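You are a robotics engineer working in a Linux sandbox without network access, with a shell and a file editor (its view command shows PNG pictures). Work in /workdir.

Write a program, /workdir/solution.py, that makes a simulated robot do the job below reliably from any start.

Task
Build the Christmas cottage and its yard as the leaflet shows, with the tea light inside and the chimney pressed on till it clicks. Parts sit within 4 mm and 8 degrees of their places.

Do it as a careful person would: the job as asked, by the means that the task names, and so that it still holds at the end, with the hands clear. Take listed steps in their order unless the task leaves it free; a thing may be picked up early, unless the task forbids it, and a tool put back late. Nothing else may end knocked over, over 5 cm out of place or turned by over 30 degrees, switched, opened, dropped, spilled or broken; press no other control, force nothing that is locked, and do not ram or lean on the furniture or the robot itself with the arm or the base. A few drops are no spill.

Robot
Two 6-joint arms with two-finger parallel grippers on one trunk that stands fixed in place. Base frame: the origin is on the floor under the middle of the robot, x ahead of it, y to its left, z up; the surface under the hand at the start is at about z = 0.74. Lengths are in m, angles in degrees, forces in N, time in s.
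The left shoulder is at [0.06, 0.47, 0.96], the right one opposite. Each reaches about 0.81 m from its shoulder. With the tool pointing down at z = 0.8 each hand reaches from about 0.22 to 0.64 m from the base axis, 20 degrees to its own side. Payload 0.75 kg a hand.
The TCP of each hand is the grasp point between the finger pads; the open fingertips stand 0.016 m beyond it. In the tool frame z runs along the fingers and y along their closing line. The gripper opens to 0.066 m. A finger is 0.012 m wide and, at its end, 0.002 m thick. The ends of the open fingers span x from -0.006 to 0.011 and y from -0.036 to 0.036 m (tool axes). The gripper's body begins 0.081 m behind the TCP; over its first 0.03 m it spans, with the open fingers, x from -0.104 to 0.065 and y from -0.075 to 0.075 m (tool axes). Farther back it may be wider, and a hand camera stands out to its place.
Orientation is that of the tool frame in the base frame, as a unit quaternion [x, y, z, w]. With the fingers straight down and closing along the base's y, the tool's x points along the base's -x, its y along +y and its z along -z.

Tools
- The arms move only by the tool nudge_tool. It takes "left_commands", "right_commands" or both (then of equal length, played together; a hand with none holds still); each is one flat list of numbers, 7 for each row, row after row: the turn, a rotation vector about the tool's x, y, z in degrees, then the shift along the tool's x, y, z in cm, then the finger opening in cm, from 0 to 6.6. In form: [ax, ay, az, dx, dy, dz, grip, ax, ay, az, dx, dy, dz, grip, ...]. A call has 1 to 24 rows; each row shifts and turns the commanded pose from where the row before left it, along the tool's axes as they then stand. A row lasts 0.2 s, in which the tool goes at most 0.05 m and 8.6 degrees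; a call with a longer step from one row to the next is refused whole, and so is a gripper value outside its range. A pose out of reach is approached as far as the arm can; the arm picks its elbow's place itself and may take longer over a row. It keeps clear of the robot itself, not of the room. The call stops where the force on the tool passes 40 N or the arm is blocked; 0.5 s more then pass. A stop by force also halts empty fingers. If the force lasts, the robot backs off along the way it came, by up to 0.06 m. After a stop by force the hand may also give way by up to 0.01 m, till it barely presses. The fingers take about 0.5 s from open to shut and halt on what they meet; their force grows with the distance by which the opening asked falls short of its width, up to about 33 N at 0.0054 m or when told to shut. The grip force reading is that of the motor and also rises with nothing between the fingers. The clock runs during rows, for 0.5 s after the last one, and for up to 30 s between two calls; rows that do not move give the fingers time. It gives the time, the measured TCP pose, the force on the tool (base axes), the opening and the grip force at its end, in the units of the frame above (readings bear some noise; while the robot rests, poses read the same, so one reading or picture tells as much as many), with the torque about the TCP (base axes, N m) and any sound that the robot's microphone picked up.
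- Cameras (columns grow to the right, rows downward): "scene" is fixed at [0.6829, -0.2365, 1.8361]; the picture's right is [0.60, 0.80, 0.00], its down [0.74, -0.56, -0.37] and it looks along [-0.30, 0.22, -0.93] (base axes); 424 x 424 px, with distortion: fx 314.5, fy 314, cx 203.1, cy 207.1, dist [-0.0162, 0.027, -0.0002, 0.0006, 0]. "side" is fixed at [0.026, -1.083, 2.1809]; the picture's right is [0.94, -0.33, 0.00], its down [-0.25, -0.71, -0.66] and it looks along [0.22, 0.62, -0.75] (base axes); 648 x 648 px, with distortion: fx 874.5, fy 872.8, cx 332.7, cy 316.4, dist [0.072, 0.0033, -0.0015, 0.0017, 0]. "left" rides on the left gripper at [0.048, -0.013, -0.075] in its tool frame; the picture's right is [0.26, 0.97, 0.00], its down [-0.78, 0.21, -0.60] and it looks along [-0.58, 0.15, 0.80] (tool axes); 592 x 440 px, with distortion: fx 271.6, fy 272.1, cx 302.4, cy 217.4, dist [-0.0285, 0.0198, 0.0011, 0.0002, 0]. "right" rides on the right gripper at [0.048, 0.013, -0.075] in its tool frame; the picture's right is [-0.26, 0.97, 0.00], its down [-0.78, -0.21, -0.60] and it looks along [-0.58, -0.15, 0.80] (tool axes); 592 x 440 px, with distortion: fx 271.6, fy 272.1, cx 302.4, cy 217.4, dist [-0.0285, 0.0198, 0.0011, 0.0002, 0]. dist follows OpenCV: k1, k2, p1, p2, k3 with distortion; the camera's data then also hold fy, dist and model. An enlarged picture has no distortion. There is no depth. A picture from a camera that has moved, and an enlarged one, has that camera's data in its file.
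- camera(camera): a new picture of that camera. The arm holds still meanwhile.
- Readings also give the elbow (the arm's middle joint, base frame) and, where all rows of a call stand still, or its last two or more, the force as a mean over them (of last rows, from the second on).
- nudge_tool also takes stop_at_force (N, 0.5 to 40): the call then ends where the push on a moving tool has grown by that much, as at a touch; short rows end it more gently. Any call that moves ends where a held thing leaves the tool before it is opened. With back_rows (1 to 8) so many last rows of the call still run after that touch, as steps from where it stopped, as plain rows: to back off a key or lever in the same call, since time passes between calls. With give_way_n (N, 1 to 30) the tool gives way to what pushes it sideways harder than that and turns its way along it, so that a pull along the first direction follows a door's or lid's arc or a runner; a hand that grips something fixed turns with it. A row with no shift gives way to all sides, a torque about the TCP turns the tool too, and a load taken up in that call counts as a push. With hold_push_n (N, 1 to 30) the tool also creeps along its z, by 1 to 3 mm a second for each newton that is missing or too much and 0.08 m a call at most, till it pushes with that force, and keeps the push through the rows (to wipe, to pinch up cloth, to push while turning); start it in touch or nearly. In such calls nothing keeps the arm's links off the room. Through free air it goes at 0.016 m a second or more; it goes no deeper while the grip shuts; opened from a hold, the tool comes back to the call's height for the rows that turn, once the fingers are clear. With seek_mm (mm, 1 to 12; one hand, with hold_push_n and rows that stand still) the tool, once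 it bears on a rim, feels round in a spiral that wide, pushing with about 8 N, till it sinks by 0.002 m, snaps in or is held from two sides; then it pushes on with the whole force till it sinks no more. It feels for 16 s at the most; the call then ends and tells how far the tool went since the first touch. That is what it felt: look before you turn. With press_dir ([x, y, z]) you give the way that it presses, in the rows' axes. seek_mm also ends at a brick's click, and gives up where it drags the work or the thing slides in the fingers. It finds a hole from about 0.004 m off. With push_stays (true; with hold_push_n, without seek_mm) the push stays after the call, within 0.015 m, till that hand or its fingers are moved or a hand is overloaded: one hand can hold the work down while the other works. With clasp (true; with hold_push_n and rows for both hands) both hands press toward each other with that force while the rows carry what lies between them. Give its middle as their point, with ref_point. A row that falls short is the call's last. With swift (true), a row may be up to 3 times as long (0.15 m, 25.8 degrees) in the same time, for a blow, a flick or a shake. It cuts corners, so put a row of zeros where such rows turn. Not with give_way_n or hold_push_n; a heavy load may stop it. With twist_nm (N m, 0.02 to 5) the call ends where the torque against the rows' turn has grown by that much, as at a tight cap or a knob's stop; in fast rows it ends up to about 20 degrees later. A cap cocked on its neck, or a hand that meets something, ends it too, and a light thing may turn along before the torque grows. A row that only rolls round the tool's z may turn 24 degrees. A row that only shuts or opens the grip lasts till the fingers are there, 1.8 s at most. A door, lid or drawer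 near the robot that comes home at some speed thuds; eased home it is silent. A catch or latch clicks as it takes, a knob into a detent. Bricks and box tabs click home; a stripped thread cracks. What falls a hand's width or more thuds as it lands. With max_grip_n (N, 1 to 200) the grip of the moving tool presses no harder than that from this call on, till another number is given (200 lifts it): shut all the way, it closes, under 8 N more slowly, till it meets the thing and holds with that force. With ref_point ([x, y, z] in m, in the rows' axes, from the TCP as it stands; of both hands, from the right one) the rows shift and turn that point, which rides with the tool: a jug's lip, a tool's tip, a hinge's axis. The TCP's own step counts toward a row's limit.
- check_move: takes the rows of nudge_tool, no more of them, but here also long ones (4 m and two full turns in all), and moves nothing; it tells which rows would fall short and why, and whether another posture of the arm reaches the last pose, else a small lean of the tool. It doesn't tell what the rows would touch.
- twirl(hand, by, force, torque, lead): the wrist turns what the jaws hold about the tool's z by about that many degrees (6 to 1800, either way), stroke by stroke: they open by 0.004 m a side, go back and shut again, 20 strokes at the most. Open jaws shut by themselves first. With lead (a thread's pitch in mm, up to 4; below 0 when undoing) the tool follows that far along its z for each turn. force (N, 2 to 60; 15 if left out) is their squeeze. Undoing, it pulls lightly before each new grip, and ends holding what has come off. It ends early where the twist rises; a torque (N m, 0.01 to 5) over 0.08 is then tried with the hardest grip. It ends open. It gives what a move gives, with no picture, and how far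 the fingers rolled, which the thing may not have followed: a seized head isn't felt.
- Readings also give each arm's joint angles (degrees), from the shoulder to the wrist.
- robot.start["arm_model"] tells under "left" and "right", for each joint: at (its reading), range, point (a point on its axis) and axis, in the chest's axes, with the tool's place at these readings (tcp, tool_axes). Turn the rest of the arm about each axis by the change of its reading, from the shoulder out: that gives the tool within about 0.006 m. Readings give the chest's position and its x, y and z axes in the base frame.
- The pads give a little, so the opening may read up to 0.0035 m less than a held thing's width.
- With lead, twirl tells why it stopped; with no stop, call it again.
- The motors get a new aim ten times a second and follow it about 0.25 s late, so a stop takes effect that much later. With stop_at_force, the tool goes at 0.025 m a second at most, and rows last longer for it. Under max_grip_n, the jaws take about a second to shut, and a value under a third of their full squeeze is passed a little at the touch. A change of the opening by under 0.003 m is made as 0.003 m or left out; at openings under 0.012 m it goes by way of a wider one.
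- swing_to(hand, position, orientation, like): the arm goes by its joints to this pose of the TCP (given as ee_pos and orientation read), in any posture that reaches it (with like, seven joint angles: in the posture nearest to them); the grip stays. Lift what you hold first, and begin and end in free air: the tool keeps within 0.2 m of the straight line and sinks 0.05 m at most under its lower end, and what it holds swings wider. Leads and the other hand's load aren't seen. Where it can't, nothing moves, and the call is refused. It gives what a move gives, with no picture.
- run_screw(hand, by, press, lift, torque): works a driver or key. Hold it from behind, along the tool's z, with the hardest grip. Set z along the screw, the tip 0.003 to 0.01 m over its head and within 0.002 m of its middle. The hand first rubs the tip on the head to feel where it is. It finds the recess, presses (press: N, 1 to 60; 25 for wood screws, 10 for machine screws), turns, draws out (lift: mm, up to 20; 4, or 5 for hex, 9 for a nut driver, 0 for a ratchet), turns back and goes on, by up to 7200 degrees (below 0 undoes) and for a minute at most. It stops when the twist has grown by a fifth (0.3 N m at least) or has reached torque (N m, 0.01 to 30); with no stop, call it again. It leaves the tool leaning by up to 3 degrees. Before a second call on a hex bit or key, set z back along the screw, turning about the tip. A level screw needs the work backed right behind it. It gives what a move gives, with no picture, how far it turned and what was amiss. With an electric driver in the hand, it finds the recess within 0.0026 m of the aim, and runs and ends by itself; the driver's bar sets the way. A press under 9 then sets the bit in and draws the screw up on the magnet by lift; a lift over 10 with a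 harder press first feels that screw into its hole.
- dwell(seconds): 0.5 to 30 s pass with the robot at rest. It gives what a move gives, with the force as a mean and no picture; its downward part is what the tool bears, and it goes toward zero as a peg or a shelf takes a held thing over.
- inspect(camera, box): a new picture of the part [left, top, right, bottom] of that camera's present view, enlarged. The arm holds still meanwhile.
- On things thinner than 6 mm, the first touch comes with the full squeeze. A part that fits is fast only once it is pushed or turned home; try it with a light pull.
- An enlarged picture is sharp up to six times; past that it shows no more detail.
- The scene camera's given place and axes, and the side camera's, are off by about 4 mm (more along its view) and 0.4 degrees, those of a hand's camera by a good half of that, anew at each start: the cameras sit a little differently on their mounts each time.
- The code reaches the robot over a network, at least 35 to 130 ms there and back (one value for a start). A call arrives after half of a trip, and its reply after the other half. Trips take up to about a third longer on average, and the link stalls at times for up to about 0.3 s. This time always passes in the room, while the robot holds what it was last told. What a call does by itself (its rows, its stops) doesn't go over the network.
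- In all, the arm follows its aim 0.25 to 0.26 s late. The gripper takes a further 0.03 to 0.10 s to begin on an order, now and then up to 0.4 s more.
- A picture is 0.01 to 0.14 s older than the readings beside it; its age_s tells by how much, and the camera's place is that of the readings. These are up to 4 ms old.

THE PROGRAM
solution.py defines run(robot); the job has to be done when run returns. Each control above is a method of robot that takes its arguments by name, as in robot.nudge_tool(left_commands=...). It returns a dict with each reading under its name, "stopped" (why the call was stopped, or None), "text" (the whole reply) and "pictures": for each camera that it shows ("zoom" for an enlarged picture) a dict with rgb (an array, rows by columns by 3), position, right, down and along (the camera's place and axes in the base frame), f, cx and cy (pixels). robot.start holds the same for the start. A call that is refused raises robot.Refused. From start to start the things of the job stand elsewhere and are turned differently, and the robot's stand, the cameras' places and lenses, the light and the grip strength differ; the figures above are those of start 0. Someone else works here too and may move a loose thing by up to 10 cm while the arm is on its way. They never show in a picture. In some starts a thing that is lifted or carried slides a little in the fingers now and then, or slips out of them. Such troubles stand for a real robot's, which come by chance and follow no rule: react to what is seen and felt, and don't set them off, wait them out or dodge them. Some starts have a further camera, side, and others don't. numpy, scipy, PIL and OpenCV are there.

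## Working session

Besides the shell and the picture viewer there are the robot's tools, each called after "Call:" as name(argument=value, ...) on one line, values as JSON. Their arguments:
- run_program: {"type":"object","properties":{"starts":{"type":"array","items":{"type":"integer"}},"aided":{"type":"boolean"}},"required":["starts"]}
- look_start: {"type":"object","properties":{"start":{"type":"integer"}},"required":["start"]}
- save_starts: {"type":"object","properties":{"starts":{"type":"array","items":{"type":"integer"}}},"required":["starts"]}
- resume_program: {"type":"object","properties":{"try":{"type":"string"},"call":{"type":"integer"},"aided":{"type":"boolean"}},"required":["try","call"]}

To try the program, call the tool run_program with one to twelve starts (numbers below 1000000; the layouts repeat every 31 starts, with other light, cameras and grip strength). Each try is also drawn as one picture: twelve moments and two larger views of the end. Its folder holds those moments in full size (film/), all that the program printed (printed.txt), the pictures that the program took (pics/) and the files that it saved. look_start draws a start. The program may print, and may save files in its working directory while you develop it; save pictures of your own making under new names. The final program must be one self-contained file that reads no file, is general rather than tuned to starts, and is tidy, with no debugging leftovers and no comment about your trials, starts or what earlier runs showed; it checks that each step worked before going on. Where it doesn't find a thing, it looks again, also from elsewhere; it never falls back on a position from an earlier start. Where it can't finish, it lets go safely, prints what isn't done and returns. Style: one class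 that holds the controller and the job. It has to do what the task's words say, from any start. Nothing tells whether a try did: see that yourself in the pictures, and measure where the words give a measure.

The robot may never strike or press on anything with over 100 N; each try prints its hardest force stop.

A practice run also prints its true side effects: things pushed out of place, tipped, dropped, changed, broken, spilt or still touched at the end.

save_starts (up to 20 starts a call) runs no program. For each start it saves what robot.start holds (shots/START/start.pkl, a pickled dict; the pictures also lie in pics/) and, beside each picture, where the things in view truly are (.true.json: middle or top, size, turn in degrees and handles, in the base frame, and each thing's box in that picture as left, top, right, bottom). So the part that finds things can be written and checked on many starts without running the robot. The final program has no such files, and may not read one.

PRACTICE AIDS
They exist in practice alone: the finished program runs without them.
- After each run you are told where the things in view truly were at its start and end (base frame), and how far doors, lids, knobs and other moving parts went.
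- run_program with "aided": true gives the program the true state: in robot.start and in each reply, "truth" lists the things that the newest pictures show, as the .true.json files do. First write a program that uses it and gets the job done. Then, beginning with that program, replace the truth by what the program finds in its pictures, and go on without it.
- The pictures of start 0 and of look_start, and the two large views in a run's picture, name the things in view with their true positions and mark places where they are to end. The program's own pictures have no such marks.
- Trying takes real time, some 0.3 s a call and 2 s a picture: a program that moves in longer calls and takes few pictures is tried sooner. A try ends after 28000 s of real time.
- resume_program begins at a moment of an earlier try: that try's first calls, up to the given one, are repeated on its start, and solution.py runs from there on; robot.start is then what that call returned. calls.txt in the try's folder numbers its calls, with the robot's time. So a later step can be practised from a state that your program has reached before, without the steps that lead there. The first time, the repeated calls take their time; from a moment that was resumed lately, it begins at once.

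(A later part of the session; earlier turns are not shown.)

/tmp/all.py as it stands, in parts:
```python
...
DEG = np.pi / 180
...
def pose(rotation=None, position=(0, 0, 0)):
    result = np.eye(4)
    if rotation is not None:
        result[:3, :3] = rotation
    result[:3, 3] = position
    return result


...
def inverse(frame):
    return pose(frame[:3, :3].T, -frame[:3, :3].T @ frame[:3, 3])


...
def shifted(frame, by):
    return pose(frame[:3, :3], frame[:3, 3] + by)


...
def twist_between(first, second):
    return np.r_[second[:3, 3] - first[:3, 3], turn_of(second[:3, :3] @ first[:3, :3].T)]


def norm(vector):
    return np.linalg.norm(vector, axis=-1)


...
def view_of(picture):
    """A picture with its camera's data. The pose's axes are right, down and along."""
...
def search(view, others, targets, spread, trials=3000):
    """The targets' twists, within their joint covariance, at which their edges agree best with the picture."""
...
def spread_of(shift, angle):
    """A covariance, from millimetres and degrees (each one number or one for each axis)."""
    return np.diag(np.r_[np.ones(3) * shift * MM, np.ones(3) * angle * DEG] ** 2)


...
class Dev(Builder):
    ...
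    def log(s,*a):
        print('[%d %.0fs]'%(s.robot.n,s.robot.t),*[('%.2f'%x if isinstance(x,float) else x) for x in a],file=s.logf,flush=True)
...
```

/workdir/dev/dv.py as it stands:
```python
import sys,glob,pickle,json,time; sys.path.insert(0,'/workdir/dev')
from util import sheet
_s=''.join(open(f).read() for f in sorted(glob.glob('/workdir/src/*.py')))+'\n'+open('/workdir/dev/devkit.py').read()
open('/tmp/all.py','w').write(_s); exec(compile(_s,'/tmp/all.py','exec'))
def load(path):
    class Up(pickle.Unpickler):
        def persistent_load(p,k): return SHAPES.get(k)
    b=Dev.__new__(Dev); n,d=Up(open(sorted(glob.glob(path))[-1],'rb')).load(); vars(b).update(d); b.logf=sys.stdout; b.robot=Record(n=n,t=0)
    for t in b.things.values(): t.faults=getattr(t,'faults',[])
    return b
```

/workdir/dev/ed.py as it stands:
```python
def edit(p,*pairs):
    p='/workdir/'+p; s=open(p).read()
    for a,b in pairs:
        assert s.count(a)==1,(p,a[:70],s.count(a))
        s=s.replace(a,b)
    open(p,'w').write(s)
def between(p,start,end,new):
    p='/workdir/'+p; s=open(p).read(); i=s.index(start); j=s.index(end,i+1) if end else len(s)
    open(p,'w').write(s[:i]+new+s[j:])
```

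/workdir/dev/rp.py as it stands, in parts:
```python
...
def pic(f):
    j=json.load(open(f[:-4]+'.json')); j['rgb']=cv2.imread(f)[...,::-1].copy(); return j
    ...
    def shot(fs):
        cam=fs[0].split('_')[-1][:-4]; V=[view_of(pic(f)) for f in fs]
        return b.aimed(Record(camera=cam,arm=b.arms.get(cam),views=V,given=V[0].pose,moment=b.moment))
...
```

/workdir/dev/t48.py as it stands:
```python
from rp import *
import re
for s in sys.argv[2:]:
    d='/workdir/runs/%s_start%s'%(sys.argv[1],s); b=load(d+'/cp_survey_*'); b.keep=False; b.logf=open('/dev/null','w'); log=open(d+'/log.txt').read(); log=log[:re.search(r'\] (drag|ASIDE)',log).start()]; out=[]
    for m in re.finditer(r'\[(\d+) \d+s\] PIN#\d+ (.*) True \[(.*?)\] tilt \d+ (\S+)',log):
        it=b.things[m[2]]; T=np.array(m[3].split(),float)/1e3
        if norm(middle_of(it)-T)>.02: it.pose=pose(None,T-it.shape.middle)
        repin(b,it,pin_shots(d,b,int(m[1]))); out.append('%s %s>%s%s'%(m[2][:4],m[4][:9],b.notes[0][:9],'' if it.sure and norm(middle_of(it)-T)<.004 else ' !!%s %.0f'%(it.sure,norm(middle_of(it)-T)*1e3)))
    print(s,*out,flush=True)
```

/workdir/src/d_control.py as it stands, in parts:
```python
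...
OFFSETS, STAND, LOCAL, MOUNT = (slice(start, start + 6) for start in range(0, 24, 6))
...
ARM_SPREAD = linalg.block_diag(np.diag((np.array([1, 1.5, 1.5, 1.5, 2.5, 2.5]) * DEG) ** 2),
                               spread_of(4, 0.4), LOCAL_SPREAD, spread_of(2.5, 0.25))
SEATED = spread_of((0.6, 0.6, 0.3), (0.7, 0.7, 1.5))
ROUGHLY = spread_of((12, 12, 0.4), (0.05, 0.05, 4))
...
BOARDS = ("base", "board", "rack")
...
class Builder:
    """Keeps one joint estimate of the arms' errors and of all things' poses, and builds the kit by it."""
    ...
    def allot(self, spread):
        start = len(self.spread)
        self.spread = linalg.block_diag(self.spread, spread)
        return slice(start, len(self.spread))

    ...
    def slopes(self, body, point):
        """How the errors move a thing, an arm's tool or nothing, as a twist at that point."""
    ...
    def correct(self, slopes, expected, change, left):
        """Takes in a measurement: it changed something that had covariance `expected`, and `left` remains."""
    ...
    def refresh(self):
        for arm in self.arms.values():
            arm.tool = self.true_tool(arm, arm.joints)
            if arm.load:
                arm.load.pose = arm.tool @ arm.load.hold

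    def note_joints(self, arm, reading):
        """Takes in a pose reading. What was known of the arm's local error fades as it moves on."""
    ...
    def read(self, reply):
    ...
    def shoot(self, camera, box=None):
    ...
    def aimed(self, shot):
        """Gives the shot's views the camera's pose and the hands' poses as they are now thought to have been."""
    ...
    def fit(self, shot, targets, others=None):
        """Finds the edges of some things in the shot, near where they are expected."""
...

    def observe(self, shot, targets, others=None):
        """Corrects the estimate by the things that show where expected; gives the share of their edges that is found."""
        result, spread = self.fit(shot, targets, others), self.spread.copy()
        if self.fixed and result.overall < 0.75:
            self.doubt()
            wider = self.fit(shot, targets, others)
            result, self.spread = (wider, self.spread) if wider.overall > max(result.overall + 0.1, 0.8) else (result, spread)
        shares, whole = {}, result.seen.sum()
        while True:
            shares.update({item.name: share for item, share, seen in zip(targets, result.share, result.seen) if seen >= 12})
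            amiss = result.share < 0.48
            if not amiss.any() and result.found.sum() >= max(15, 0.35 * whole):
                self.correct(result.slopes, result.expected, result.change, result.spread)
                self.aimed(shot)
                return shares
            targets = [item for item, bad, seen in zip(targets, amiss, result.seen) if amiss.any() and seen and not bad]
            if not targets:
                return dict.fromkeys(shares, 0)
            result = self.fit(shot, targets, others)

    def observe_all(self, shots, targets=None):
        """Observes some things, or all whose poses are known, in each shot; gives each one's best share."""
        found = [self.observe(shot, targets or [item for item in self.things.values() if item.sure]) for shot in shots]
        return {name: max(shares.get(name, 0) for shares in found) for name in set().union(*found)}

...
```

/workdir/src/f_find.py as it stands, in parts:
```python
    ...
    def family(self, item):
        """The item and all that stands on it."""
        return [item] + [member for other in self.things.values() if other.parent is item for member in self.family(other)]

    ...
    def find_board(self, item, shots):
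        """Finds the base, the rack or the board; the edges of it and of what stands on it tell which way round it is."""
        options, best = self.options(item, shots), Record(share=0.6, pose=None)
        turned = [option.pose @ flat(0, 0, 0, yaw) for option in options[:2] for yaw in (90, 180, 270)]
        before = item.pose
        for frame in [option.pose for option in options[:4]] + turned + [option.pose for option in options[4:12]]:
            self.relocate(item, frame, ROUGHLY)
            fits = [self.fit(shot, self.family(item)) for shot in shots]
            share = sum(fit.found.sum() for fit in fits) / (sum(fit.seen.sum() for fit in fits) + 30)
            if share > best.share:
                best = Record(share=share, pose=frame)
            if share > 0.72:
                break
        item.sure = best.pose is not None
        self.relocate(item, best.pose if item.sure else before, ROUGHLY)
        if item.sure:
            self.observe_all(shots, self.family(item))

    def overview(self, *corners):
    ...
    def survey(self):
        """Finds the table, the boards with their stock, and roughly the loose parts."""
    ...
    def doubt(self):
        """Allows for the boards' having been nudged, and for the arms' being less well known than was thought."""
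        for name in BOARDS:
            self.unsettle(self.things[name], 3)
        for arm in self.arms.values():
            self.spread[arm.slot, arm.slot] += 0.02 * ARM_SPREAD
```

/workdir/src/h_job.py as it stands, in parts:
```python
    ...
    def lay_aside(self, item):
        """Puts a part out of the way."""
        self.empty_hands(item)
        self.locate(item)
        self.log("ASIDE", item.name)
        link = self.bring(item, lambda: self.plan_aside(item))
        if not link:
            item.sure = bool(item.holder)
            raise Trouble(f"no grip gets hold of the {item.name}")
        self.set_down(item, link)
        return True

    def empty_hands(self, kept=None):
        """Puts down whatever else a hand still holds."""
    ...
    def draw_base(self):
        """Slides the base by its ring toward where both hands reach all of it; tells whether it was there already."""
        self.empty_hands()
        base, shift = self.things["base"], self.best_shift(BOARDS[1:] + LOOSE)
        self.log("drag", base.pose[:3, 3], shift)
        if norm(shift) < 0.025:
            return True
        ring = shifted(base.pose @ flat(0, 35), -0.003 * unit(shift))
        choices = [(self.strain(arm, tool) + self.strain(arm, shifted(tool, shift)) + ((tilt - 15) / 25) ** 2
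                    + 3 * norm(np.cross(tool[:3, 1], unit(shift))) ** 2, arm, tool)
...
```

```bash
cd /workdir && python - <<'E'
import sys; sys.path.insert(0,'dev')
from ed import *
edit('src/h_job.py',
('''"""Slides the base by its ring toward where''','''"""Slides the base by its ring a stroke toward where'''),
('''            return True
        ring = shifted(''','''            return True
        shift = shift / np.ceil(norm(shift) / 0.07)
        ring = shifted('''))
E
cat dev/build.py; export OMP_NUM_THREADS=1 OPENBLAS_NUM_THREADS=1; cd dev; python t48.py 032 50 21 2>&1 | tail -5; cd ..; python dev/build.py exp19; df -h /workdir | tail -1; du -sh runs
```

```text
import sys,glob
src=''.join(open(f).read() for f in sorted(glob.glob('/workdir/src/*.py')))
if len(sys.argv)>1: src+='\n'+open('/workdir/dev/devkit.py').read()+'\n'+open('/workdir/dev/'+sys.argv[1]+'.py').read()
open('/workdir/solution.py','w').write(src.rstrip()+'\n')
compile(src,'solution.py','exec')
Traceback (most recent call last):
  File "/workdir/dev/t48.py", line 8, in <module>
    repin(b,it,pin_shots(d,b,int(m[1]))); out.append('%s %s>%s%s'%(m[2][:4],m[4][:9],b.notes[0][:9],'' if it.sure and norm(middle_of(it)-T)<.004 else ' !!%s %.0f'%(it.sure,norm(middle_of(it)-T)*1e3)))
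                                                                                     ~~~~~~~^^^
IndexError: list index out of range
/dev/vda        252G  8.8G   73G  11% /
7.0G	runs
```

```bash
cd /workdir/dev; export OMP_NUM_THREADS=1 OPENBLAS_NUM_THREADS=1; sed -i "s/b.notes\[0\]\[:9\]/(b.notes+['none'])[0][:9]/" t48.py; python t48.py 032 50 21 2>&1 | tail -5
```

```text
50 gree 0.71/2.79>0.69/2.87 pink 0.35/1000>none !!False 5 tea  0.61/1.37>0.63/1.40 chim 0.58/0.68>0.59/0.70
21 gree 0.32/1.71>0.35/1.72 pink 0.55/1.49>0.58/1.59 !!True 5 red  0.71/2.94>0.55/2.29 !!True 5 tea  0.59/1.41>0.28/0.68 !!False 1 chim 0.71/0.84>0.48/0.55
```

```bash
cd /workdir; dev/lr 32 21 15 75 170 | head -30
```

```text
[19 26s]   see#8 s sur 1.6 rack:127/161(19.2) 
[19 26s]   see#9 l sur 1.0 rack:70/73(3.6) 
[19 26s]   doubt
[19 26s]   see#10 r sur 1.0 ~rack:18/35(7.2) !gable 2:0.00
[19 26s]   see#11 s sur 0.8 base:559/573(0.6) boar:218/223(1.1) ~fenc1:12/27(1.1) rack:128/162(0.2) !fence 2:0.46
[19 26s]   see#12 l sur 1.2 base:220/243(0.6) boar:60/64(1.4) rack:72/74(0.3) !snowman:0.42
[19 26s]   doubt
[19 26s]   see#13 r sur 3.5 ~base:123/232(3.8) ~boar:43/85(18.3) ~fenc1:13/29(23.1) ~fenc2:11/26(23.1) rack:14/26(25.7) !snowman:0.27
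[26 39s]   see#14 s sur 0.7 base:578/596(0.3) boar:224/226(0.4) rack:145/177(0.2) 
[26 39s]   see#15 l sur 1.6 base:105/106(2.3) ~rack:43/86(1.9) 
[26 39s]   doubt
[26 39s]   see#16 r sur 1.5  !base:0.00 !board:0.00 !snowman:0.00
[26 39s] SURVEYED
[28 72s]   doubt
[28 72s]   see#17 r sur 2.2 ~boar:54/110(6.3) 
[31 78s]   doubt
[31 78s]   see#18 r sur 0.5 ~fenc1:14/27(1.4) !base:0.00 !board:0.00 !rack:0.00 !post 4:0.00
[34 78s] PIN#19 green tree False [ 610.39 -358.05  802.83] tilt 42 0.30/1.65/0.38 0.41/1.62/0.49 0.28/1.61/0.39 0.36/1.61/0.37 0.28/1.53/0.31 0.35/1.65/0.31
[42 93s]   see#20 s sur 0.7 base:571/593(0.1) boar:251/251(0.2) ~fenc1:11/26(0.2) rack:164/164(0.1) !fence 2:0.44
[42 93s]   see#21 l sur 0.8 base:60/61(0.6) rack:102/102(0.6) 
[42 93s]   doubt
[42 93s]   see#22 r sur 0.9 ~base:32/37(2.0) !board:0.00 !snowman:0.00 !fence 1:0.00
[44 103s]   doubt
[44 103s]   see#23 r sur 2.4 ~boar:53/105(7.0) 
[47 108s]   doubt
[47 108s]   see#24 r sur 0.0  !base:0.00 !board:0.00 !fence 1:0.00 !rack:0.00
[50 108s] PIN#25 green tree True [ 596.03 -352.51  804.49] tilt 1 0.32/1.71/0.38 0.35/1.69/0.42 0.37/1.65/0.37 0.43/1.61/0.52 0.35/1.60/0.36 0.35/1.71/0.30
[52 115s]   doubt
[52 115s]   see#26 r sur 2.0  !board:0.00
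[55 121s]   doubt
```

```bash
cd /workdir; dev/lr 32 21 0 19 170 | head -10; dev/lr 32 21 55 130 170 | head -40; dev/show /tmp/a.png 3 300 runs/032_start21/see/00{4,7}.jpg runs/032_start21/see/01{0,3,6,7}.jpg
```

```text
[1 0s]   see#0 l sur 1.4 fing:51/51(2.8) othe:61/62(3.0) 
[2 0s]   see#1 r sur 0.8 fing:60/60(2.0) othe:51/51(2.1) 
[12 4s]   see#2 s sur 0.7 base:581/595(3.8) 
[12 4s]   see#3 l sur 0.9 base:52/53(5.3) 
[12 4s]   doubt
[12 4s]   see#4 r sur 0.8 base:22/35(21.6) 
[12 4s]   see#5 s sur 2.6 boar:261/265(24.7) ~fenc1:13/28(33.9) !fence 2:0.44
[12 4s]   see#6 l sur 0.0  
[12 4s]   doubt
[12 4s]   see#7 r sur 0.4 ~fenc1:19/37(2.7) !board:0.00 !snowman:0.00 !lamp:0.00 !fence 2:0.00
[55 121s]   doubt
[55 121s]   see#27 r sur 3.2  !base:0.00 !board:0.00 !snowman:0.00 !lamp:0.00 !post 1:0.00 !post 4:0.00
[58 121s] PIN#28 pink tree True [ 577.19 -420.96  779.6 ] tilt 8 0.55/1.49/0.52 0.53/1.28/0.64 0.45/1.25/0.33 0.33/1.15/0.33 0.34/1.13/0.38 0.35/1.49/0.51
[60 130s]   doubt
[60 130s]   see#29 r sur 3.1  !board:0.43
[63 136s]   doubt
[63 136s]   see#30 r sur 0.5 ~fenc1:13/25(1.8) !base:0.00 !board:0.00 !snowman:0.00 !lamp:0.00 !fence 2:0.00 !rack:0.00 !post 1:0.00
[66 136s] PIN#31 red tree True [ 519.34 -518.56  752.53] tilt 93 0.71/2.94/0.55 0.49/1.77/0.57 0.24/0.99/0.49 0.16/0.51/0.22 0.12/0.49/0.28 0.35/2.94/0.67
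[69 148s]   doubt
[69 148s]   see#32 r sur 1.2  !base:0.00 !board:0.00 !snowman:0.00 !lamp:0.00 !rack:0.00 !window wall:0.00
[73 156s]   doubt
[73 156s]   see#33 r sur 5.8 base:16/18(3.7) boar:73/83(17.7) !pink tree:0.37
[76 156s] PIN#34 tea light True [ 428.25 -241.48  776.36] tilt 9 0.59/1.41/0.43 0.46/1.05/0.37 0.39/0.79/0.22 0.30/0.69/0.22 0.32/0.69/0.28 0.35/1.41/0.34
[79 170s]   see#35 r sur 6.4 base:151/199(13.3) boar:88/88(6.2) rack:15/15(23.3) 
[84 184s]   see#36 r sur 2.6 ~base:12/28(2.7) boar:105/105(1.7) 
[87 184s] PIN#37 chimney True [ 543.81 -264.31  767.27] tilt 85 0.71/0.84/0.93 0.58/0.64/0.55 0.42/0.51/0.92 0.32/0.37/0.39 0.28/0.33/0.47 0.35/0.84/0.85
[87 184s] drag [0.45 0.   0.76] [-0.07  0.01  0.  ]
[90 197s]   see#38 r sur 5.4 base:297/344(5.3) rack:41/52(5.7) 
[94 203s] ring 46.20
[98 209s]   see#39 r sur 2.5 base:163/187(3.1) rack:63/63(2.5) door:6/12(3.0) 
[98 209s] drag [0.38 0.01 0.76] [-0. -0.  0.]
[98 209s] drag [0.38 0.01 0.76] [-0. -0.  0.]
[98 209s] ===== post 1 329s real
[98 209s] PLAN post 1 0.2s start left 10/r0 0.01 end left 10/r0 0.02  = 0.1
[102 216s]   see#40 l sur 2.7 base:165/175(1.2) rack:167/170(3.4) post1:190/215(2.9) 
[106 222s] closed post 1 17.30 18.00 [ 0.84 -0.   -0.4  -0.    0.06  0.  ]
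[108 224s] PLAN post 1 0.0s start left 10/r0 0.00 end left 10/r0 0.02  = 0.0
[115 249s]   see#41 r sur 4.0 base:253/274(5.1) rack:17/17(9.3) post1:24/29(5.2) 
[115 249s]   see#42 l sur 0.9 base:191/211(0.9) rack:46/46(0.7) post1:56/60(0.9) 
[120 251s]   see#43 r sur 2.3 base:379/461(0.2) rack:59/63(0.5) post1:111/116(0.7) 
[120 251s]   see#44 l sur 0.9 base:405/442(0.3) rack:69/69(0.1) post1:128/138(0.2) 
[122 254s] hover [ 1.35 -0.12 19.18  0.01  0.03 -0.05]
[123 256s] touch [ 0.67  0.91 14.29  0.13 -0.08  0.05]
[124 257s] press [ 0.1   0.05 13.6   0.   -0.21 -0.17] 4
[125 258s] press [ 0.69 -0.21 13.23 -0.23 -0.66 -0.27] 10
[129 264s] hover [ 1.51 -0.43 19.78 -0.21 -0.32  0.07]
[130 266s] touch [ 0.86  0.62 13.76  0.13 -0.08  0.04]
```

View /tmp/a.png

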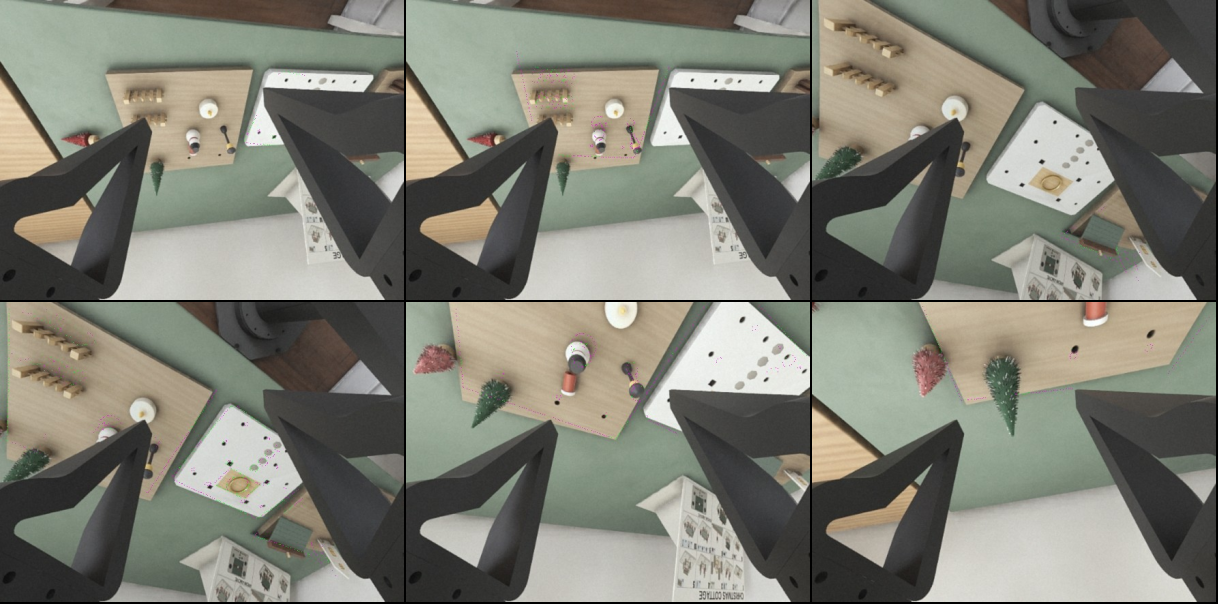

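```bash
cd /workdir && cat > dev/t64.py <<'E'
import glob,re,sys,numpy as np
H=[]
for f in sorted(glob.glob('/workdir/runs/0[23]*_start*/log.txt')):
    if int(f.split('runs/')[1][:3])<int(sys.argv[1]): continue
    out=[]; first={}
    for l in open(f):
        m=re.match(r'\[(\d+) \d+s\]   see#(\d+) (\w) sur (\S+) (.*)',l)
        if not m: continue
        p=[(a,int(b),int(c)) for a,b,c in re.findall(r'(\w+):(\d+)/(\d+)',m[5]) if a in('base','boar','rack')]
        F,S=sum(x[1] for x in p),sum(x[2] for x in p)
        if S and m[3] not in first: first[m[3]]='%s %d/%d'%(m[3],F,S)
        if S>=30: H.append(F/S)
        if S>=30 and F/S<.66 or float(m[4])>5: out.append('%s%s:%d/%d%s'%(m[1],m[3],F,S,'!'+m[4] if float(m[4])>5 else ''))
    print(f.split('/')[3],first.get('l'),first.get('r'),'|',*out[:9],len(out))
print(np.histogram(H,np.arange(.4,1.01,.05))[0])
E
python dev/t64.py 27 | grep -v "^031"
```

```text
027_start0 l 126/128 r 27/30 | 599r:61/128 608r:22/41 620r:71/120 3
027_start10 l 22/22 r 54/59 | 0
027_start11 l 131/131 r 69/73 | 581r:271/418 581r:271/420 581r:270/419 3
027_start13 l 96/98 r 17/23 | 686r:112/188 719r:67/105 724r:107/184 3
027_start14 l 40/40 r 3/23 | 0
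027_start15 l 153/156 r 119/129 | 0
027_start3 l 73/73 r 39/48 | 0
027_start7 l 92/92 r 5/47 | 12r:5/47 982r:72/124 985r:120/206 1095r:97/173 1137r:66/116 1143r:175/271 1250r:384/399!5.3 7
028_start14 l 40/40 r 2/17 | 0
028_start15 l 153/156 r 116/125 | 0
028_start32 l 30/41 r 135/137 | 0
028_start33 l 81/81 r 39/39 | 0
028_start35 l 70/75 r 23/31 | 0
028_start36 l 72/72 r 16/28 | 0
028_start37 l 12/15 r 47/51 | 0
028_start39 l 178/183 r 128/146 | 12l:41/64 1
028_start40 l 66/66 r 18/18 | 0
028_start41 l 28/28 r 46/48 | 0
028_start43 l 155/158 r 22/34 | 12r:22/34 1
028_start7 l 89/89 r 22/31 | 0
029_start31 l 115/117 r 35/42 | 12s:88/136 1
029_start34 l 63/63 r 35/52 | 1019r:356/363!6.3 1
029_start41 l 28/28 r 46/48 | 521l:335/360!5.1 1427l:239/249!5.1 2
029_start42 l 134/134 r 85/111 | 0
029_start43 l 155/158 r 22/34 | 12r:22/34 1
029_start44 l 115/118 r 19/24 | 0
029_start46 l 165/166 r 115/125 | 0
029_start7 l 89/89 r 22/31 | 0
030_start16 l 8/34 r 47/47 | 12l:8/34 19l:308/328!5.6 2
030_start17 l 100/106 r 15/19 | 0
030_start18 l 37/37 r 61/64 | 0
030_start19 l 61/63 r 72/72 | 0
030_start20 l 141/143 r 37/56 | 186r:529/578!5.7 485r:330/340!5.2 2
030_start21 l 52/53 r 19/33 | 12r:19/33 19r:18/38 716l:155/165!5.6 716l:15/21!5.2 4
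030_start22 l 51/52 r 39/40 | 0
030_start23 l 72/72 r 65/65 | 804r:27/44 1
032_start16 l 100/110 r 47/47 | 12l:240/267!5.8 750r:136/137!5.3 2
032_start19 l 62/64 r 72/72 | 818r:148/172!5.3 1
032_start20 l 143/144 r 37/56 | 0
032_start21 l 52/53 r 22/35 | 12r:22/35 19r:18/35 19r:180/343 28r:54/110 44r:53/105 73r:89/101!5.8 79r:254/302!6.4 90r:338/396!5.4 888l:77/124 14
032_start47 l 9/33 r 57/58 | 12l:9/33 12l:208/234!5.8 1345l:86/133 1409l:77/125 1412l:73/122 1418l:276/437 6
032_start50 l 41/41 r 70/70 | 367l:140/142!5.2 1
032_start54 l 79/79 r 37/37 | 0
032_start7 l 89/89 r 22/31 | 0
[   0    3    4   13   16   17   35   87  248  892 2100 5262]
```

```bash
cd /workdir && python - <<'E'
import sys; sys.path.insert(0,'dev')
from ed import *
between('src/d_control.py','    def observe(self, shot, targets','    def observe_all(','''    def refit(self, shot, targets, result):
        """After a poor fit: tries with more doubt, and keeps that doubt if it gives a good one.

        Where two boards are amiss alike, the arm is to blame.
        """
        boards = sum(seen > 30 for item, seen in zip(targets, result.seen) if item.kind in BOARDS)
        for blame in (False, True)[:2 if shot.arm and boards > 1 else 1]:
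            spread = self.spread.copy()
            self.doubt()
            if blame:
                self.spread[shot.arm.slot, shot.arm.slot] += 15 * ARM_DOUBT
            wider = self.fit(shot, targets)
            if wider.overall > max(result.overall + 0.1, 0.8):
                return wider
            self.spread = spread
        return result

    def observe(self, shot, targets, others=None):
        """Corrects the estimate by the things that show where expected; gives the share of their edges that is found.

        For an arm that is still little known, only a clear fit counts.
        """
        result, turns = self.fit(shot, targets, others), self.slopes(shot.arm, 0 * Z)[3:]
        least = 0.78 if self.fixed and np.trace(turns @ self.spread @ turns.T) > (1.5 * DEG) ** 2 else 0
        if self.fixed and result.overall < 0.75:
            result = self.refit(shot, targets, result)
        shares, whole = {}, result.seen.sum()
        while True:
            shares.update({item.name: share for item, share, seen in zip(targets, result.share, result.seen) if seen >= 12})
            amiss = result.share < 0.48
            if not amiss.any() and result.found.sum() >= max(15, 0.35 * whole) and result.overall > least:
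                self.correct(result.slopes, result.expected, result.change, result.spread)
                self.aimed(shot)
                return shares
            targets = [item for item, bad, seen in zip(targets, amiss, result.seen) if amiss.any() and seen and not bad]
            if not targets:
                return dict.fromkeys(shares, 0)
            result = self.fit(shot, targets, others)

''')
edit('src/d_control.py',('''SEATED = spread_of(''','''ARM_DOUBT = 0.02 * ARM_SPREAD * (np.arange(24) < MOUNT.start)
SEATED = spread_of('''))
edit('src/f_find.py',('0.02 * ARM_SPREAD','ARM_DOUBT'),('''        if item.sure:
            self.observe_all(shots, self.family(item))
''','''        if item.sure:
            self.observe_all(shots)
'''))
E
cat > dev/t65.py <<'E'
# replays the survey's board finding and the following hand pictures
from rp import *
import re,io
class End(Exception): pass
for d in sys.argv[1:]:
    d='/workdir/runs/'+d; b=load(d+'/cp_survey_*'); n=b.robot.n; b.keep=False; b.logf=io.StringIO()
    log=open(d+'/log.txt').read(); stop=int(re.search(r'\[(\d+) \d+s\] (drag|ASIDE)',log)[1]); C=open(d+'/calls.txt').readlines()
    F=sorted(glob.glob(d+'/pics/*.png'),key=lambda f:int(f.split('/')[-1].split('_')[0])); F=[f for f in F if '/000_' not in f]
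    k=sum(l.split()[3] in('camera','inspect') for l in C[:n]); k2=sum(l.split()[3] in('camera','inspect') for l in C[:stop])
    if 'scene' in F[0]: F=[d+'/pics/000_left.png',d+'/pics/000_right.png']+F
    Q,R=F[:k],F[k:k2]
    b.spread,b.things,b.fixed=np.zeros((0,0)),{},[]
    for a in b.arms.values(): a.slot,a.error=b.allot(ARM_SPREAD),np.zeros(24)
    b.scene=Record(slot=b.allot(spread_of(6,.4)),error=np.zeros(6))
    def go(arm,*a,**k):
        f=next((f for f in Q if arm.hand in f.split('/')[-1]),None)
        if f is None: raise End
        b.note_joints(arm,view_of(pic(f)).pose@inverse(arm.lens)); b.moment+=1; b.refresh()
    def cam(camera,box=None): return {'pictures':{'zoom' if box else camera:pic(Q.pop(0))}}
    b.travel=b.swing=go; b.robot.camera=b.robot.inspect=cam; b.spot=lambda *a:0; b.measure_leaflet=lambda *a:0
    for a in b.arms.values(): go(a)
    note=''
    try: Builder.survey(b)
    except End: note='MORE'
    if Q: note='fewer'
    Q=R; sd=[]
    while Q:
        h=Q[0].split('_')[-1][:-4]
        if h in b.arms:
            go(b.arms[h]); t=b.slopes(b.arms[h],0*Z)[3:]; sd.append(np.sqrt(np.trace(t@b.spread@t.T))/DEG); b.observe_all([b.shoot(h)])
        else: Q.pop(0)
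    out=[]
    for m in re.finditer(r'see#\d+ ([lr]) sur (\S+) (.*)',b.logf.getvalue()):
        p=[(int(x),int(y)) for a,x,y in re.findall(r'(\w+):(\d+)/(\d+)',m[3]) if a in('base','boar','rack')]; Fo,S=sum(x[0] for x in p),sum(x[1] for x in p)
        if re.search('!(base|board|rack)',m[3]): out.append(m[1]+'X')
        elif S and (Fo/S<.78 or float(m[2])>4.5): out.append('%s%d/%d%s'%(m[1],Fo,S,'!'*(float(m[2])>4.5)))
        elif S: out.append('.')
    print(d[-11:],note,'sd %.1f'%max(sd+[0]),''.join(x if x=='.' else ' '+x+' ' for x in out),flush=True)
    if os.environ.get('V'): print(b.logf.getvalue())
E
export OMP_NUM_THREADS=1 OPENBLAS_NUM_THREADS=1; cd dev; (python t65.py 030_start{16,17,18,19,20,21,22,23} > /tmp/o1 2>&1 &); python t65.py 032_start{21,7,16,19,20,47,50,54} 2>&1 | tail -20; sleep 10; cat /tmp/o1 | tail
```

```text
032_start21 fewer sd 1.0 . r22/35 . rX  l97/135  rX  l96/135  rX  lX ... l103/146 .... rX .. rX  rX ..
/032_start7  sd 0.7 . r21/31 ... rX ..... rX . rX ......
032_start16  sd 0.7 . l14/83 ... l241/268! ............
032_start19  sd 0.9 ..................
032_start20  sd 0.7 . r36/55 ............... r104/135 ..
032_start47  sd 0.7  l9/33 . l3/24 ... l203/231! .............
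032_start50  sd 0.9 .... lX . lX . lX .... lX ... lX . l10/70  lX  lX ... lX . lX  lX  lX . lX ... lX ..... lX ...
032_start54  sd 0.9 ............ rX ......... r48/64 .
030_start16  sd 0.7  l8/34 . l17/83 ... l321/346! ................ r11/17 
030_start17  sd 0.7 . r13/19 ......... rX ........
030_start18  sd 0.7 ...................
030_start19  sd 0.9 .............. r39/57 ...
030_start20  sd 0.7 . r37/55 ............... r94/127 ....
030_start21 MORE sd 0.8 . r21/33 . rX  l145/189 . l145/189 ... r40/58 .....
030_start22  sd 0.7 ........... rX .......
030_start23  sd 0.7 .......................... r49/66 .
```

```bash
cd /workdir/dev; export OMP_NUM_THREADS=1 OPENBLAS_NUM_THREADS=1; (V=1 python t65.py 030_start21 | grep -v doubt | cut -c9-170 | head -20 > /tmp/o1 &) ; V=1 python t65.py 032_start21 | grep -v doubt | cut -c9-170 | head -30; sleep 3; cat /tmp/o1; ./show /tmp/a.png 3 330 ../runs/032_start21/pics/000_scene.png ../runs/032_start21/see/003.jpg ../runs/032_start21/see/009.jpg
```

```text
t21 fewer sd 1.0 . r22/35 . rX  l97/135  rX  l96/135  rX  lX ... l103/146 .... rX .. rX  rX ..
  see#17 l sur 1.4 fing:51/51(2.8) othe:61/62(3.0) 
  see#18 r sur 0.8 fing:60/60(2.0) othe:51/51(2.1) 
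  see#19 s sur 0.7 base:581/595(3.8) 
  see#20 l sur 0.9 base:52/53(5.3) 
  see#21 r sur 0.8 ~base:22/35(21.7) 
  see#22 s sur 3.1 base:581/595(0.9) boar:261/262(15.9) ~fenc2:9/23(32.8) !fence 1:0.42
  see#23 l sur 0.2 base:52/53(0.5) 
  see#24 r sur 0.9 ~fenc2:22/49(13.2) !base:0.00 !board:0.00 !snowman:0.00 !fence 1:0.00
  see#25 s sur 1.9 base:582/595(0.2) boar:260/260(0.6) ~fenc2:10/23(0.5) rack:150/196(2.7) door:16/32(7.5) ~wind:15/32(10.0) !fence 1:0.45 !post 1:0.21 !post 2:0.
  see#26 l sur 0.8 ~base:52/53(2.3) ~rack:45/82(3.1) ~gabl2:6/16(2.9) !post 1:0.00 !post 2:0.00 !post 3:0.00 !post 4:0.00 !gable 1:0.00 !door wall:0.00 !window wa
  see#27 r sur 0.7  !base:0.00 !board:0.00 !snowman:0.00 !fence 1:0.00 !fence 2:0.00
  see#28 s sur 0.6 base:578/592(0.1) boar:259/259(0.3) ~fenc2:10/23(0.3) rack:149/190(0.1) door:16/31(0.2) ~wind:15/32(0.1) !fence 1:0.43 !post 1:0.21 !post 2:0.1
  see#29 l sur 0.8 ~base:52/53(2.4) ~rack:44/82(3.2) ~gabl2:6/16(3.0) !post 1:0.00 !post 2:0.00 !post 3:0.00 !post 4:0.00 !gable 1:0.00 !door wall:0.00 !window wa
  see#30 r sur 0.8 ~fenc1:21/44(9.4) ~fenc2:22/42(8.7) !base:0.00 !board:0.00 !snowman:0.00
  see#31 s sur 0.6 base:565/580(0.0) boar:219/224(0.2) rack:115/150(0.2) ~gabl2:13/30(0.2) door:12/22(0.3) !fence 1:0.43 !fence 2:0.44 !post 4:0.27 !gable 1:0.31 
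  see#32 l sur 1.2 base:229/252(4.5) boar:59/63(6.8) !snowman:0.38 !rack:0.44 !post 1:0.24 !post 2:0.40 !gable 1:0.43 !gable 2:0.39 !door wall:0.25 !window wall:0
  see#33 r sur 4.2 base:194/217(21.1) boar:135/139(26.4) !fence 1:0.48 !fence 2:0.38
  see#34 r sur 0.9 boar:114/122(2.6) 
  see#35 r sur 1.3 base:57/57(2.2) boar:94/97(1.3) rack:10/18(4.8) 
  see#36 l sur 0.8 ~base:60/61(1.2) ~rack:43/85(1.4) !post 1:0.00 !post 2:0.00 !post 3:0.00 !post 4:0.00 !gable 1:0.00 !gable 2:0.00 !door wall:0.00 !window wall:
  see#37 r sur 1.5 base:46/46(1.4) boar:126/128(1.9) ~snow:12/28(1.9) ~fenc1:19/38(1.8) !fence 2:0.46
  see#38 r sur 0.5 boar:114/122(0.5) 
  see#39 r sur 0.7 base:57/58(0.6) boar:93/95(0.5) ~fenc1:15/32(0.4) rack:12/18(1.0) 
  see#40 r sur 0.6 boar:55/67(0.7) 
  see#41 r sur 0.8 base:79/85(0.5) boar:117/133(0.5) !snowman:0.40 !rack:0.42 !post 1:0.31 !post 4:0.40
  see#42 r sur 0.4 boar:37/40(0.5) 
  see#43 r sur 0.9 base:54/57(0.5) boar:76/76(0.3) ~snow:17/35(0.3) rack:15/22(1.0) !post 1:0.25 !post 4:0.25
  see#44 r sur 2.2 base:153/156(1.1) boar:69/69(0.6) !snowman:0.36 !rack:0.43
  see#45 r sur 0.6 boar:123/134(0.1) !base:0.33 !snowman:0.36
```

View /tmp/a.png

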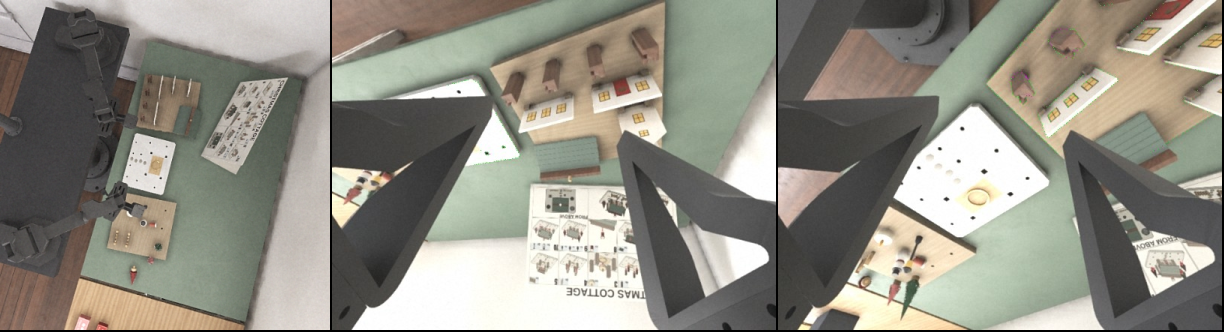

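```bash
cd /workdir/dev; export OMP_NUM_THREADS=1 OPENBLAS_NUM_THREADS=1; python - <<'E'
s=open('t65.py').read()
s=s.replace("b=load(d+'/cp_survey_*');","b=load(d+'/cp_survey_*'); TR={k:b.things[k].pose for k in BOARDS};")
s=s.replace("    note=''\n","""    note=''
    if os.environ.get('F'):
        def fit(shot,T,others=None):
            r=Dev.fit(b,shot,T,others)
            if sys._getframe(1).f_code.co_name in('find_board','<listcomp>'): e=twist_between(TR[T[0].name],T[0].pose); print(T[0].name[:2]+shot.camera[0],*([(e*U)[[0,1,5]].round()] if not shot.arm else []),'>',((e+r.change[:6])*U)[[0,1,5]].round(),'%d/%d'%(r.found.sum(),r.seen.sum()),end='\\n' if shot.camera=='right' else ' ')
            return r
        b.fit=fit
""")
s=s.replace("    print(d[-11:],note,","    note+=' err '+' '.join('%.0f'%(norm(twist_between(TR[k],b.things[k].pose)*[1,1,1,.1,.1,.1])*1e3) for k in BOARDS)\n    print(d[-11:],note,")
open('t65.py','w').write(s)
E
(F=1 python t65.py 030_start21 | cut -c1-170 | head -30 > /tmp/o1 &) ; F=1 python t65.py 032_start21 | cut -c1-170 | head -30; sleep 15; cat /tmp/o1
```

```text
bas [ 2. -0.  1.] > [ 1.  1. -0.] 581/595 bal > [-1.  5.  2.] 53/54 bar > [-11. -17.   7.] 35/36
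bos [-6.  9. -3.] > [-4.  2. -0.] 317/353 bol > [-6.  9. -3.] 0/0 bor > [ 10. -14.   5.] 135/256
bos [  9.  11. 101.] > [ 2.  6. 95.] 132/375 bol > [  9.  11. 101.] 0/0 bor > [  9. -23.  98.] 101/216
bos [-13.  28. -15.] > [-4.  2. -0.] 315/353 bol > [-13.  28. -15.] 0/0 bor > [ -5.   0. -16.] 82/200
bos [-11.  11.  87.] > [-8. -4. 90.] 176/369 bol > [-11.  11.  87.] 0/0 bor > [ 6. -3. 98.] 101/218
bos [-6.  9. 87.] > [-8. -4. 90.] 177/373 bol > [-6.  9. 87.] 0/0 bor > [ 17. -12.  97.] 104/200
bos [ -6.   9. 177.] > [ -4.   2. 180.] 261/327 bol > [ -6.   9. 177.] 0/0 bor > [ 17. -11. 187.] 120/204
bos [ -6.   9. -93.] > [ -9.   7. -90.] 132/323 bol > [ -6.   9. -93.] 0/0 bor > [ -2.   7. -86.] 85/206
bos [   9.   11. -169.] > [  -4.    2. -180.] 259/327 bol > [   9.   11. -169.] 0/0 bor > [  16.  -12. -172.] 104/208
bos [  9.  11. -79.] > [ -4.   1. -88.] 134/322 bol > [  9.  11. -79.] 0/0 bor > [  9.   5. -81.] 90/219
bos [ 9. 11. 11.] > [-4.  2. -0.] 316/355 bol > [ 9. 11. 11.] 0/0 bor > [ 17. -11.   7.] 176/263
ras [-14.  -7.  66.] > [-10.   1.  65.] 110/460 ral > [-11. -29.  66.] 79/328 rar > [-14.  -7.  66.] 0/0
ras [ -34.  -27. -115.] > [ -20.  -25. -116.] 104/469 ral > [ -58.  -18. -114.] 64/330 rar > [ -34.  -27. -115.] 0/0
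ras [-28.   3.  76.] > [-0.  4. 85.] 169/472 ral > [-2.  9. 83.] 72/381 rar > [-28.   3.  76.] 0/0
ras [ -23.   -8. -131.] > [ -29.   -6. -132.] 99/459 ral > [ -19.   -9. -137.] 57/320 rar > [ -23.   -8. -131.] 0/0
ras [-14.  -7. 156.] > [-10.  -9. 157.] 106/418 ral > [-12.   4. 163.] 61/309 rar > [-14.  -7. 156.] 0/0
ras [ -14.   -7. -114.] > [ -16.  -15. -114.] 104/460 ral > [  12.  -24. -109.] 75/292 rar > [ -14.   -7. -114.] 0/0
ras [-14.  -7. -24.] > [-21.  -6. -20.] 111/409 ral > [ 12. -12. -16.] 100/376 rar > [-14.  -7. -24.] 0/0
ras [-34. -27. -25.] > [-32. -29. -23.] 127/403 ral > [ -7. -44. -26.] 76/376 rar > [-34. -27. -25.] 0/0
ras [-34. -27.  65.] > [-23. -20.  65.] 115/466 ral > [-24. -15.  62.] 91/369 rar > [-34. -27.  65.] 0/0
ras [-34. -27. 155.] > [-20. -16. 156.] 95/416 ral > [-15. -16. 163.] 55/307 rar > [-34. -27. 155.] 0/0
ras [-44. -37. -28.] > [-36. -34. -25.] 104/424 ral > [-14. -47. -30.] 79/381 rar > [-44. -37. -28.] 0/0
ras [-43.  -8.  43.] > [-43.  -7.  44.] 132/427 ral > [-40. -10.  43.] 77/387 rar > [-43.  -8.  43.] 0/0
ras [  -5.   27. -154.] > [  -7.   21. -157.] 86/397 ral > [  16.    5. -162.] 57/273 rar > [  -5.   27. -154.] 0/0
ras [-13.  -2. -82.] > [ -4.   1. -88.] 180/451 ral > [ -4.  -7. -90.] 133/322 rar > [-13.  -2. -82.] 0/0
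ras [  1.  10. 105.] > [-12.   8. 104.] 114/419 ral > [ 1. -2. 93.] 82/379 rar > [  1.  10. 105.] 0/0
ras [-11.  20.  88.] > [ 2.  5. 87.] 182/479 ral > [-2. -4. 90.] 127/405 rar > [-11.  20.  88.] 0/0
ras [-16.  31. -72.] > [-16.  16. -77.] 99/421 ral > [  4.  14. -76.] 79/299 rar > [-16.  31. -72.] 0/0
ras [-41.   2.   7.] > [ 4.  4. -0.] 396/440 ral > [3. 3. 0.] 362/408 rar > [-41.   2.   7.] 0/0
032_start21 fewer err 3 5 48 sd 1.0 . r22/35 . rX  l97/135  rX  l96/135  rX  lX ... l103/146 .... rX .. rX  rX ..
bas [10. -2.  0.] > [10. -0. -1.] 581/595 bal > [8. 4. 1.] 54/55 bar > [ -2. -19.   7.] 34/35
bos [ 19.   9. 101.] > [ 3. -1. 92.] 159/370 bol > [ 19.   9. 101.] 0/0 bor > [ 22. -17.  97.] 96/198
bos [ -7.  24. -15.] > [ 2. -1. -1.] 315/352 bol > [ -7.  24. -15.] 0/0 bor > [  1.  -4. -17.] 89/227
bos [-6.  9. 87.] > [-1. -8. 89.] 175/371 bol > [-6.  9. 87.] 0/0 bor > [12. -7. 97.] 103/217
bos [ 13.  -0. -82.] > [  2.  -2. -89.] 136/321 bol > [ 13.  -0. -82.] 0/0 bor > [ 10.  -6. -82.] 103/223
bos [  19.    9. -169.] > [   2.   -2. -181.] 259/327 bol > [  19.    9. -169.] 0/0 bor > [  23.  -15. -173.] 107/210
bos [ 19.   9. -79.] > [  2.  -2. -89.] 132/322 bol > [ 19.   9. -79.] 0/0 bor > [ 14.   1. -79.] 74/199
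bos [19.  9. 11.] > [ 2. -2. -1.] 316/355 bol > [19.  9. 11.] 0/0 bor > [ 23. -14.   6.] 170/268
ras [-10.  -8.  67.] > [ 3. -5. 69.] 102/473 ral > [-12. -23.  65.] 88/350 rar > [-10.  -8.  67.] 0/0
ras [ -28.  -30. -115.] > [ -15.  -27. -116.] 108/469 ral > [ -53.  -20. -113.] 72/330 rar > [ -28.  -30. -115.] 0/0
ras [-25.   1.  77.] > [ 6.  4. 86.] 174/475 ral > [ 1.  7. 83.] 86/375 rar > [-25.   1.  77.] 0/0
ras [ -21.   -2. -127.] > [ -33.    2. -127.] 84/453 ral > [  -6.  -15. -136.] 58/319 rar > [ -21.   -2. -127.] 0/0
ras [-10.  -8. 157.] > [ -6. -10. 158.] 104/416 ral > [ -9. -16. 165.] 68/308 rar > [-10.  -8. 157.] 0/0
ras [ -10.   -8. -113.] > [  -6.  -15. -112.] 101/454 ral > [  17.  -26. -108.] 68/285 rar > [ -10.   -8. -113.] 0/0
ras [-10.  -8. -23.] > [-17.  -7. -19.] 111/406 ral > [ 15. -13. -16.] 105/377 rar > [-10.  -8. -23.] 0/0
ras [-28. -30. -25.] > [-27. -31. -22.] 122/405 ral > [ -1. -46. -26.] 83/381 rar > [-28. -30. -25.] 0/0
ras [-28. -30.  65.] > [-18. -22.  65.] 107/466 ral > [-15. -19.  59.] 82/351 rar > [-28. -30.  65.] 0/0
ras [-28. -30. 155.] > [-14. -18. 156.] 96/419 ral > [ -9. -19. 163.] 54/308 rar > [-28. -30. 155.] 0/0
ras [-18.   6. -64.] > [-12.  12. -61.] 91/410 ral > [-20.  -8. -69.] 59/338 rar > [-18.   6. -64.] 0/0
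ras [ -29.  -14. -115.] > [ -15.  -20. -116.] 119/476 ral > [ -51.  -20. -114.] 70/328 rar > [ -29.  -14. -115.] 0/0
ras [   6.   -2. -170.] > [   9.    2. -180.] 242/451 ral > [   8.    1. -178.] 104/302 rar > [   6.   -2. -170.] 0/0
ras [-34.  -9.  39.] > [-30. -14.  39.] 130/420 ral > [-18. -30.  41.] 86/348 rar > [-34.  -9.  39.] 0/0
ras [ -9.  -5. -82.] > [  1.  -1. -88.] 177/452 ral > [  0.  -5. -86.] 100/320 rar > [ -9.  -5. -82.] 0/0
ras [-47. -37. -29.] > [-63. -34. -30.] 94/398 ral > [-26. -36. -19.] 96/388 rar > [-47. -37. -29.] 0/0
ras [-23. -22.  81.] > [ 7.  2. 87.] 176/469 ral > [-20. -10.  91.] 83/370 rar > [-23. -22.  81.] 0/0
ras [-7. 13. 89.] > [ 6.  4. 88.] 183/478 ral > [14. -4. 90.] 100/357 rar > [-7. 13. 89.] 0/0
ras [ 15. -11. -51.] > [ -1. -15. -50.] 86/330 ral > [ 25.   1. -56.] 34/116 rar > [ 14. -13. -49.] 11/63
ras [-37. -19. -46.] > [-39. -11. -43.] 93/306 ral > [-13.  -7. -45.] 36/203 rar > [-53. -16. -44.] 5/37
ras [-27.   8. -20.] > [-19.  -2. -16.] 98/284 ral > [-3.  1. -9.] 57/274 rar > [-22.  -0. -20.] 7/34
ras [ 13. -24. -92.] > [  2.  -3. -90.] 135/390 ral > [  1.   6. -90.] 99/187 rar > [-39. -54. -90.] 9/31
```

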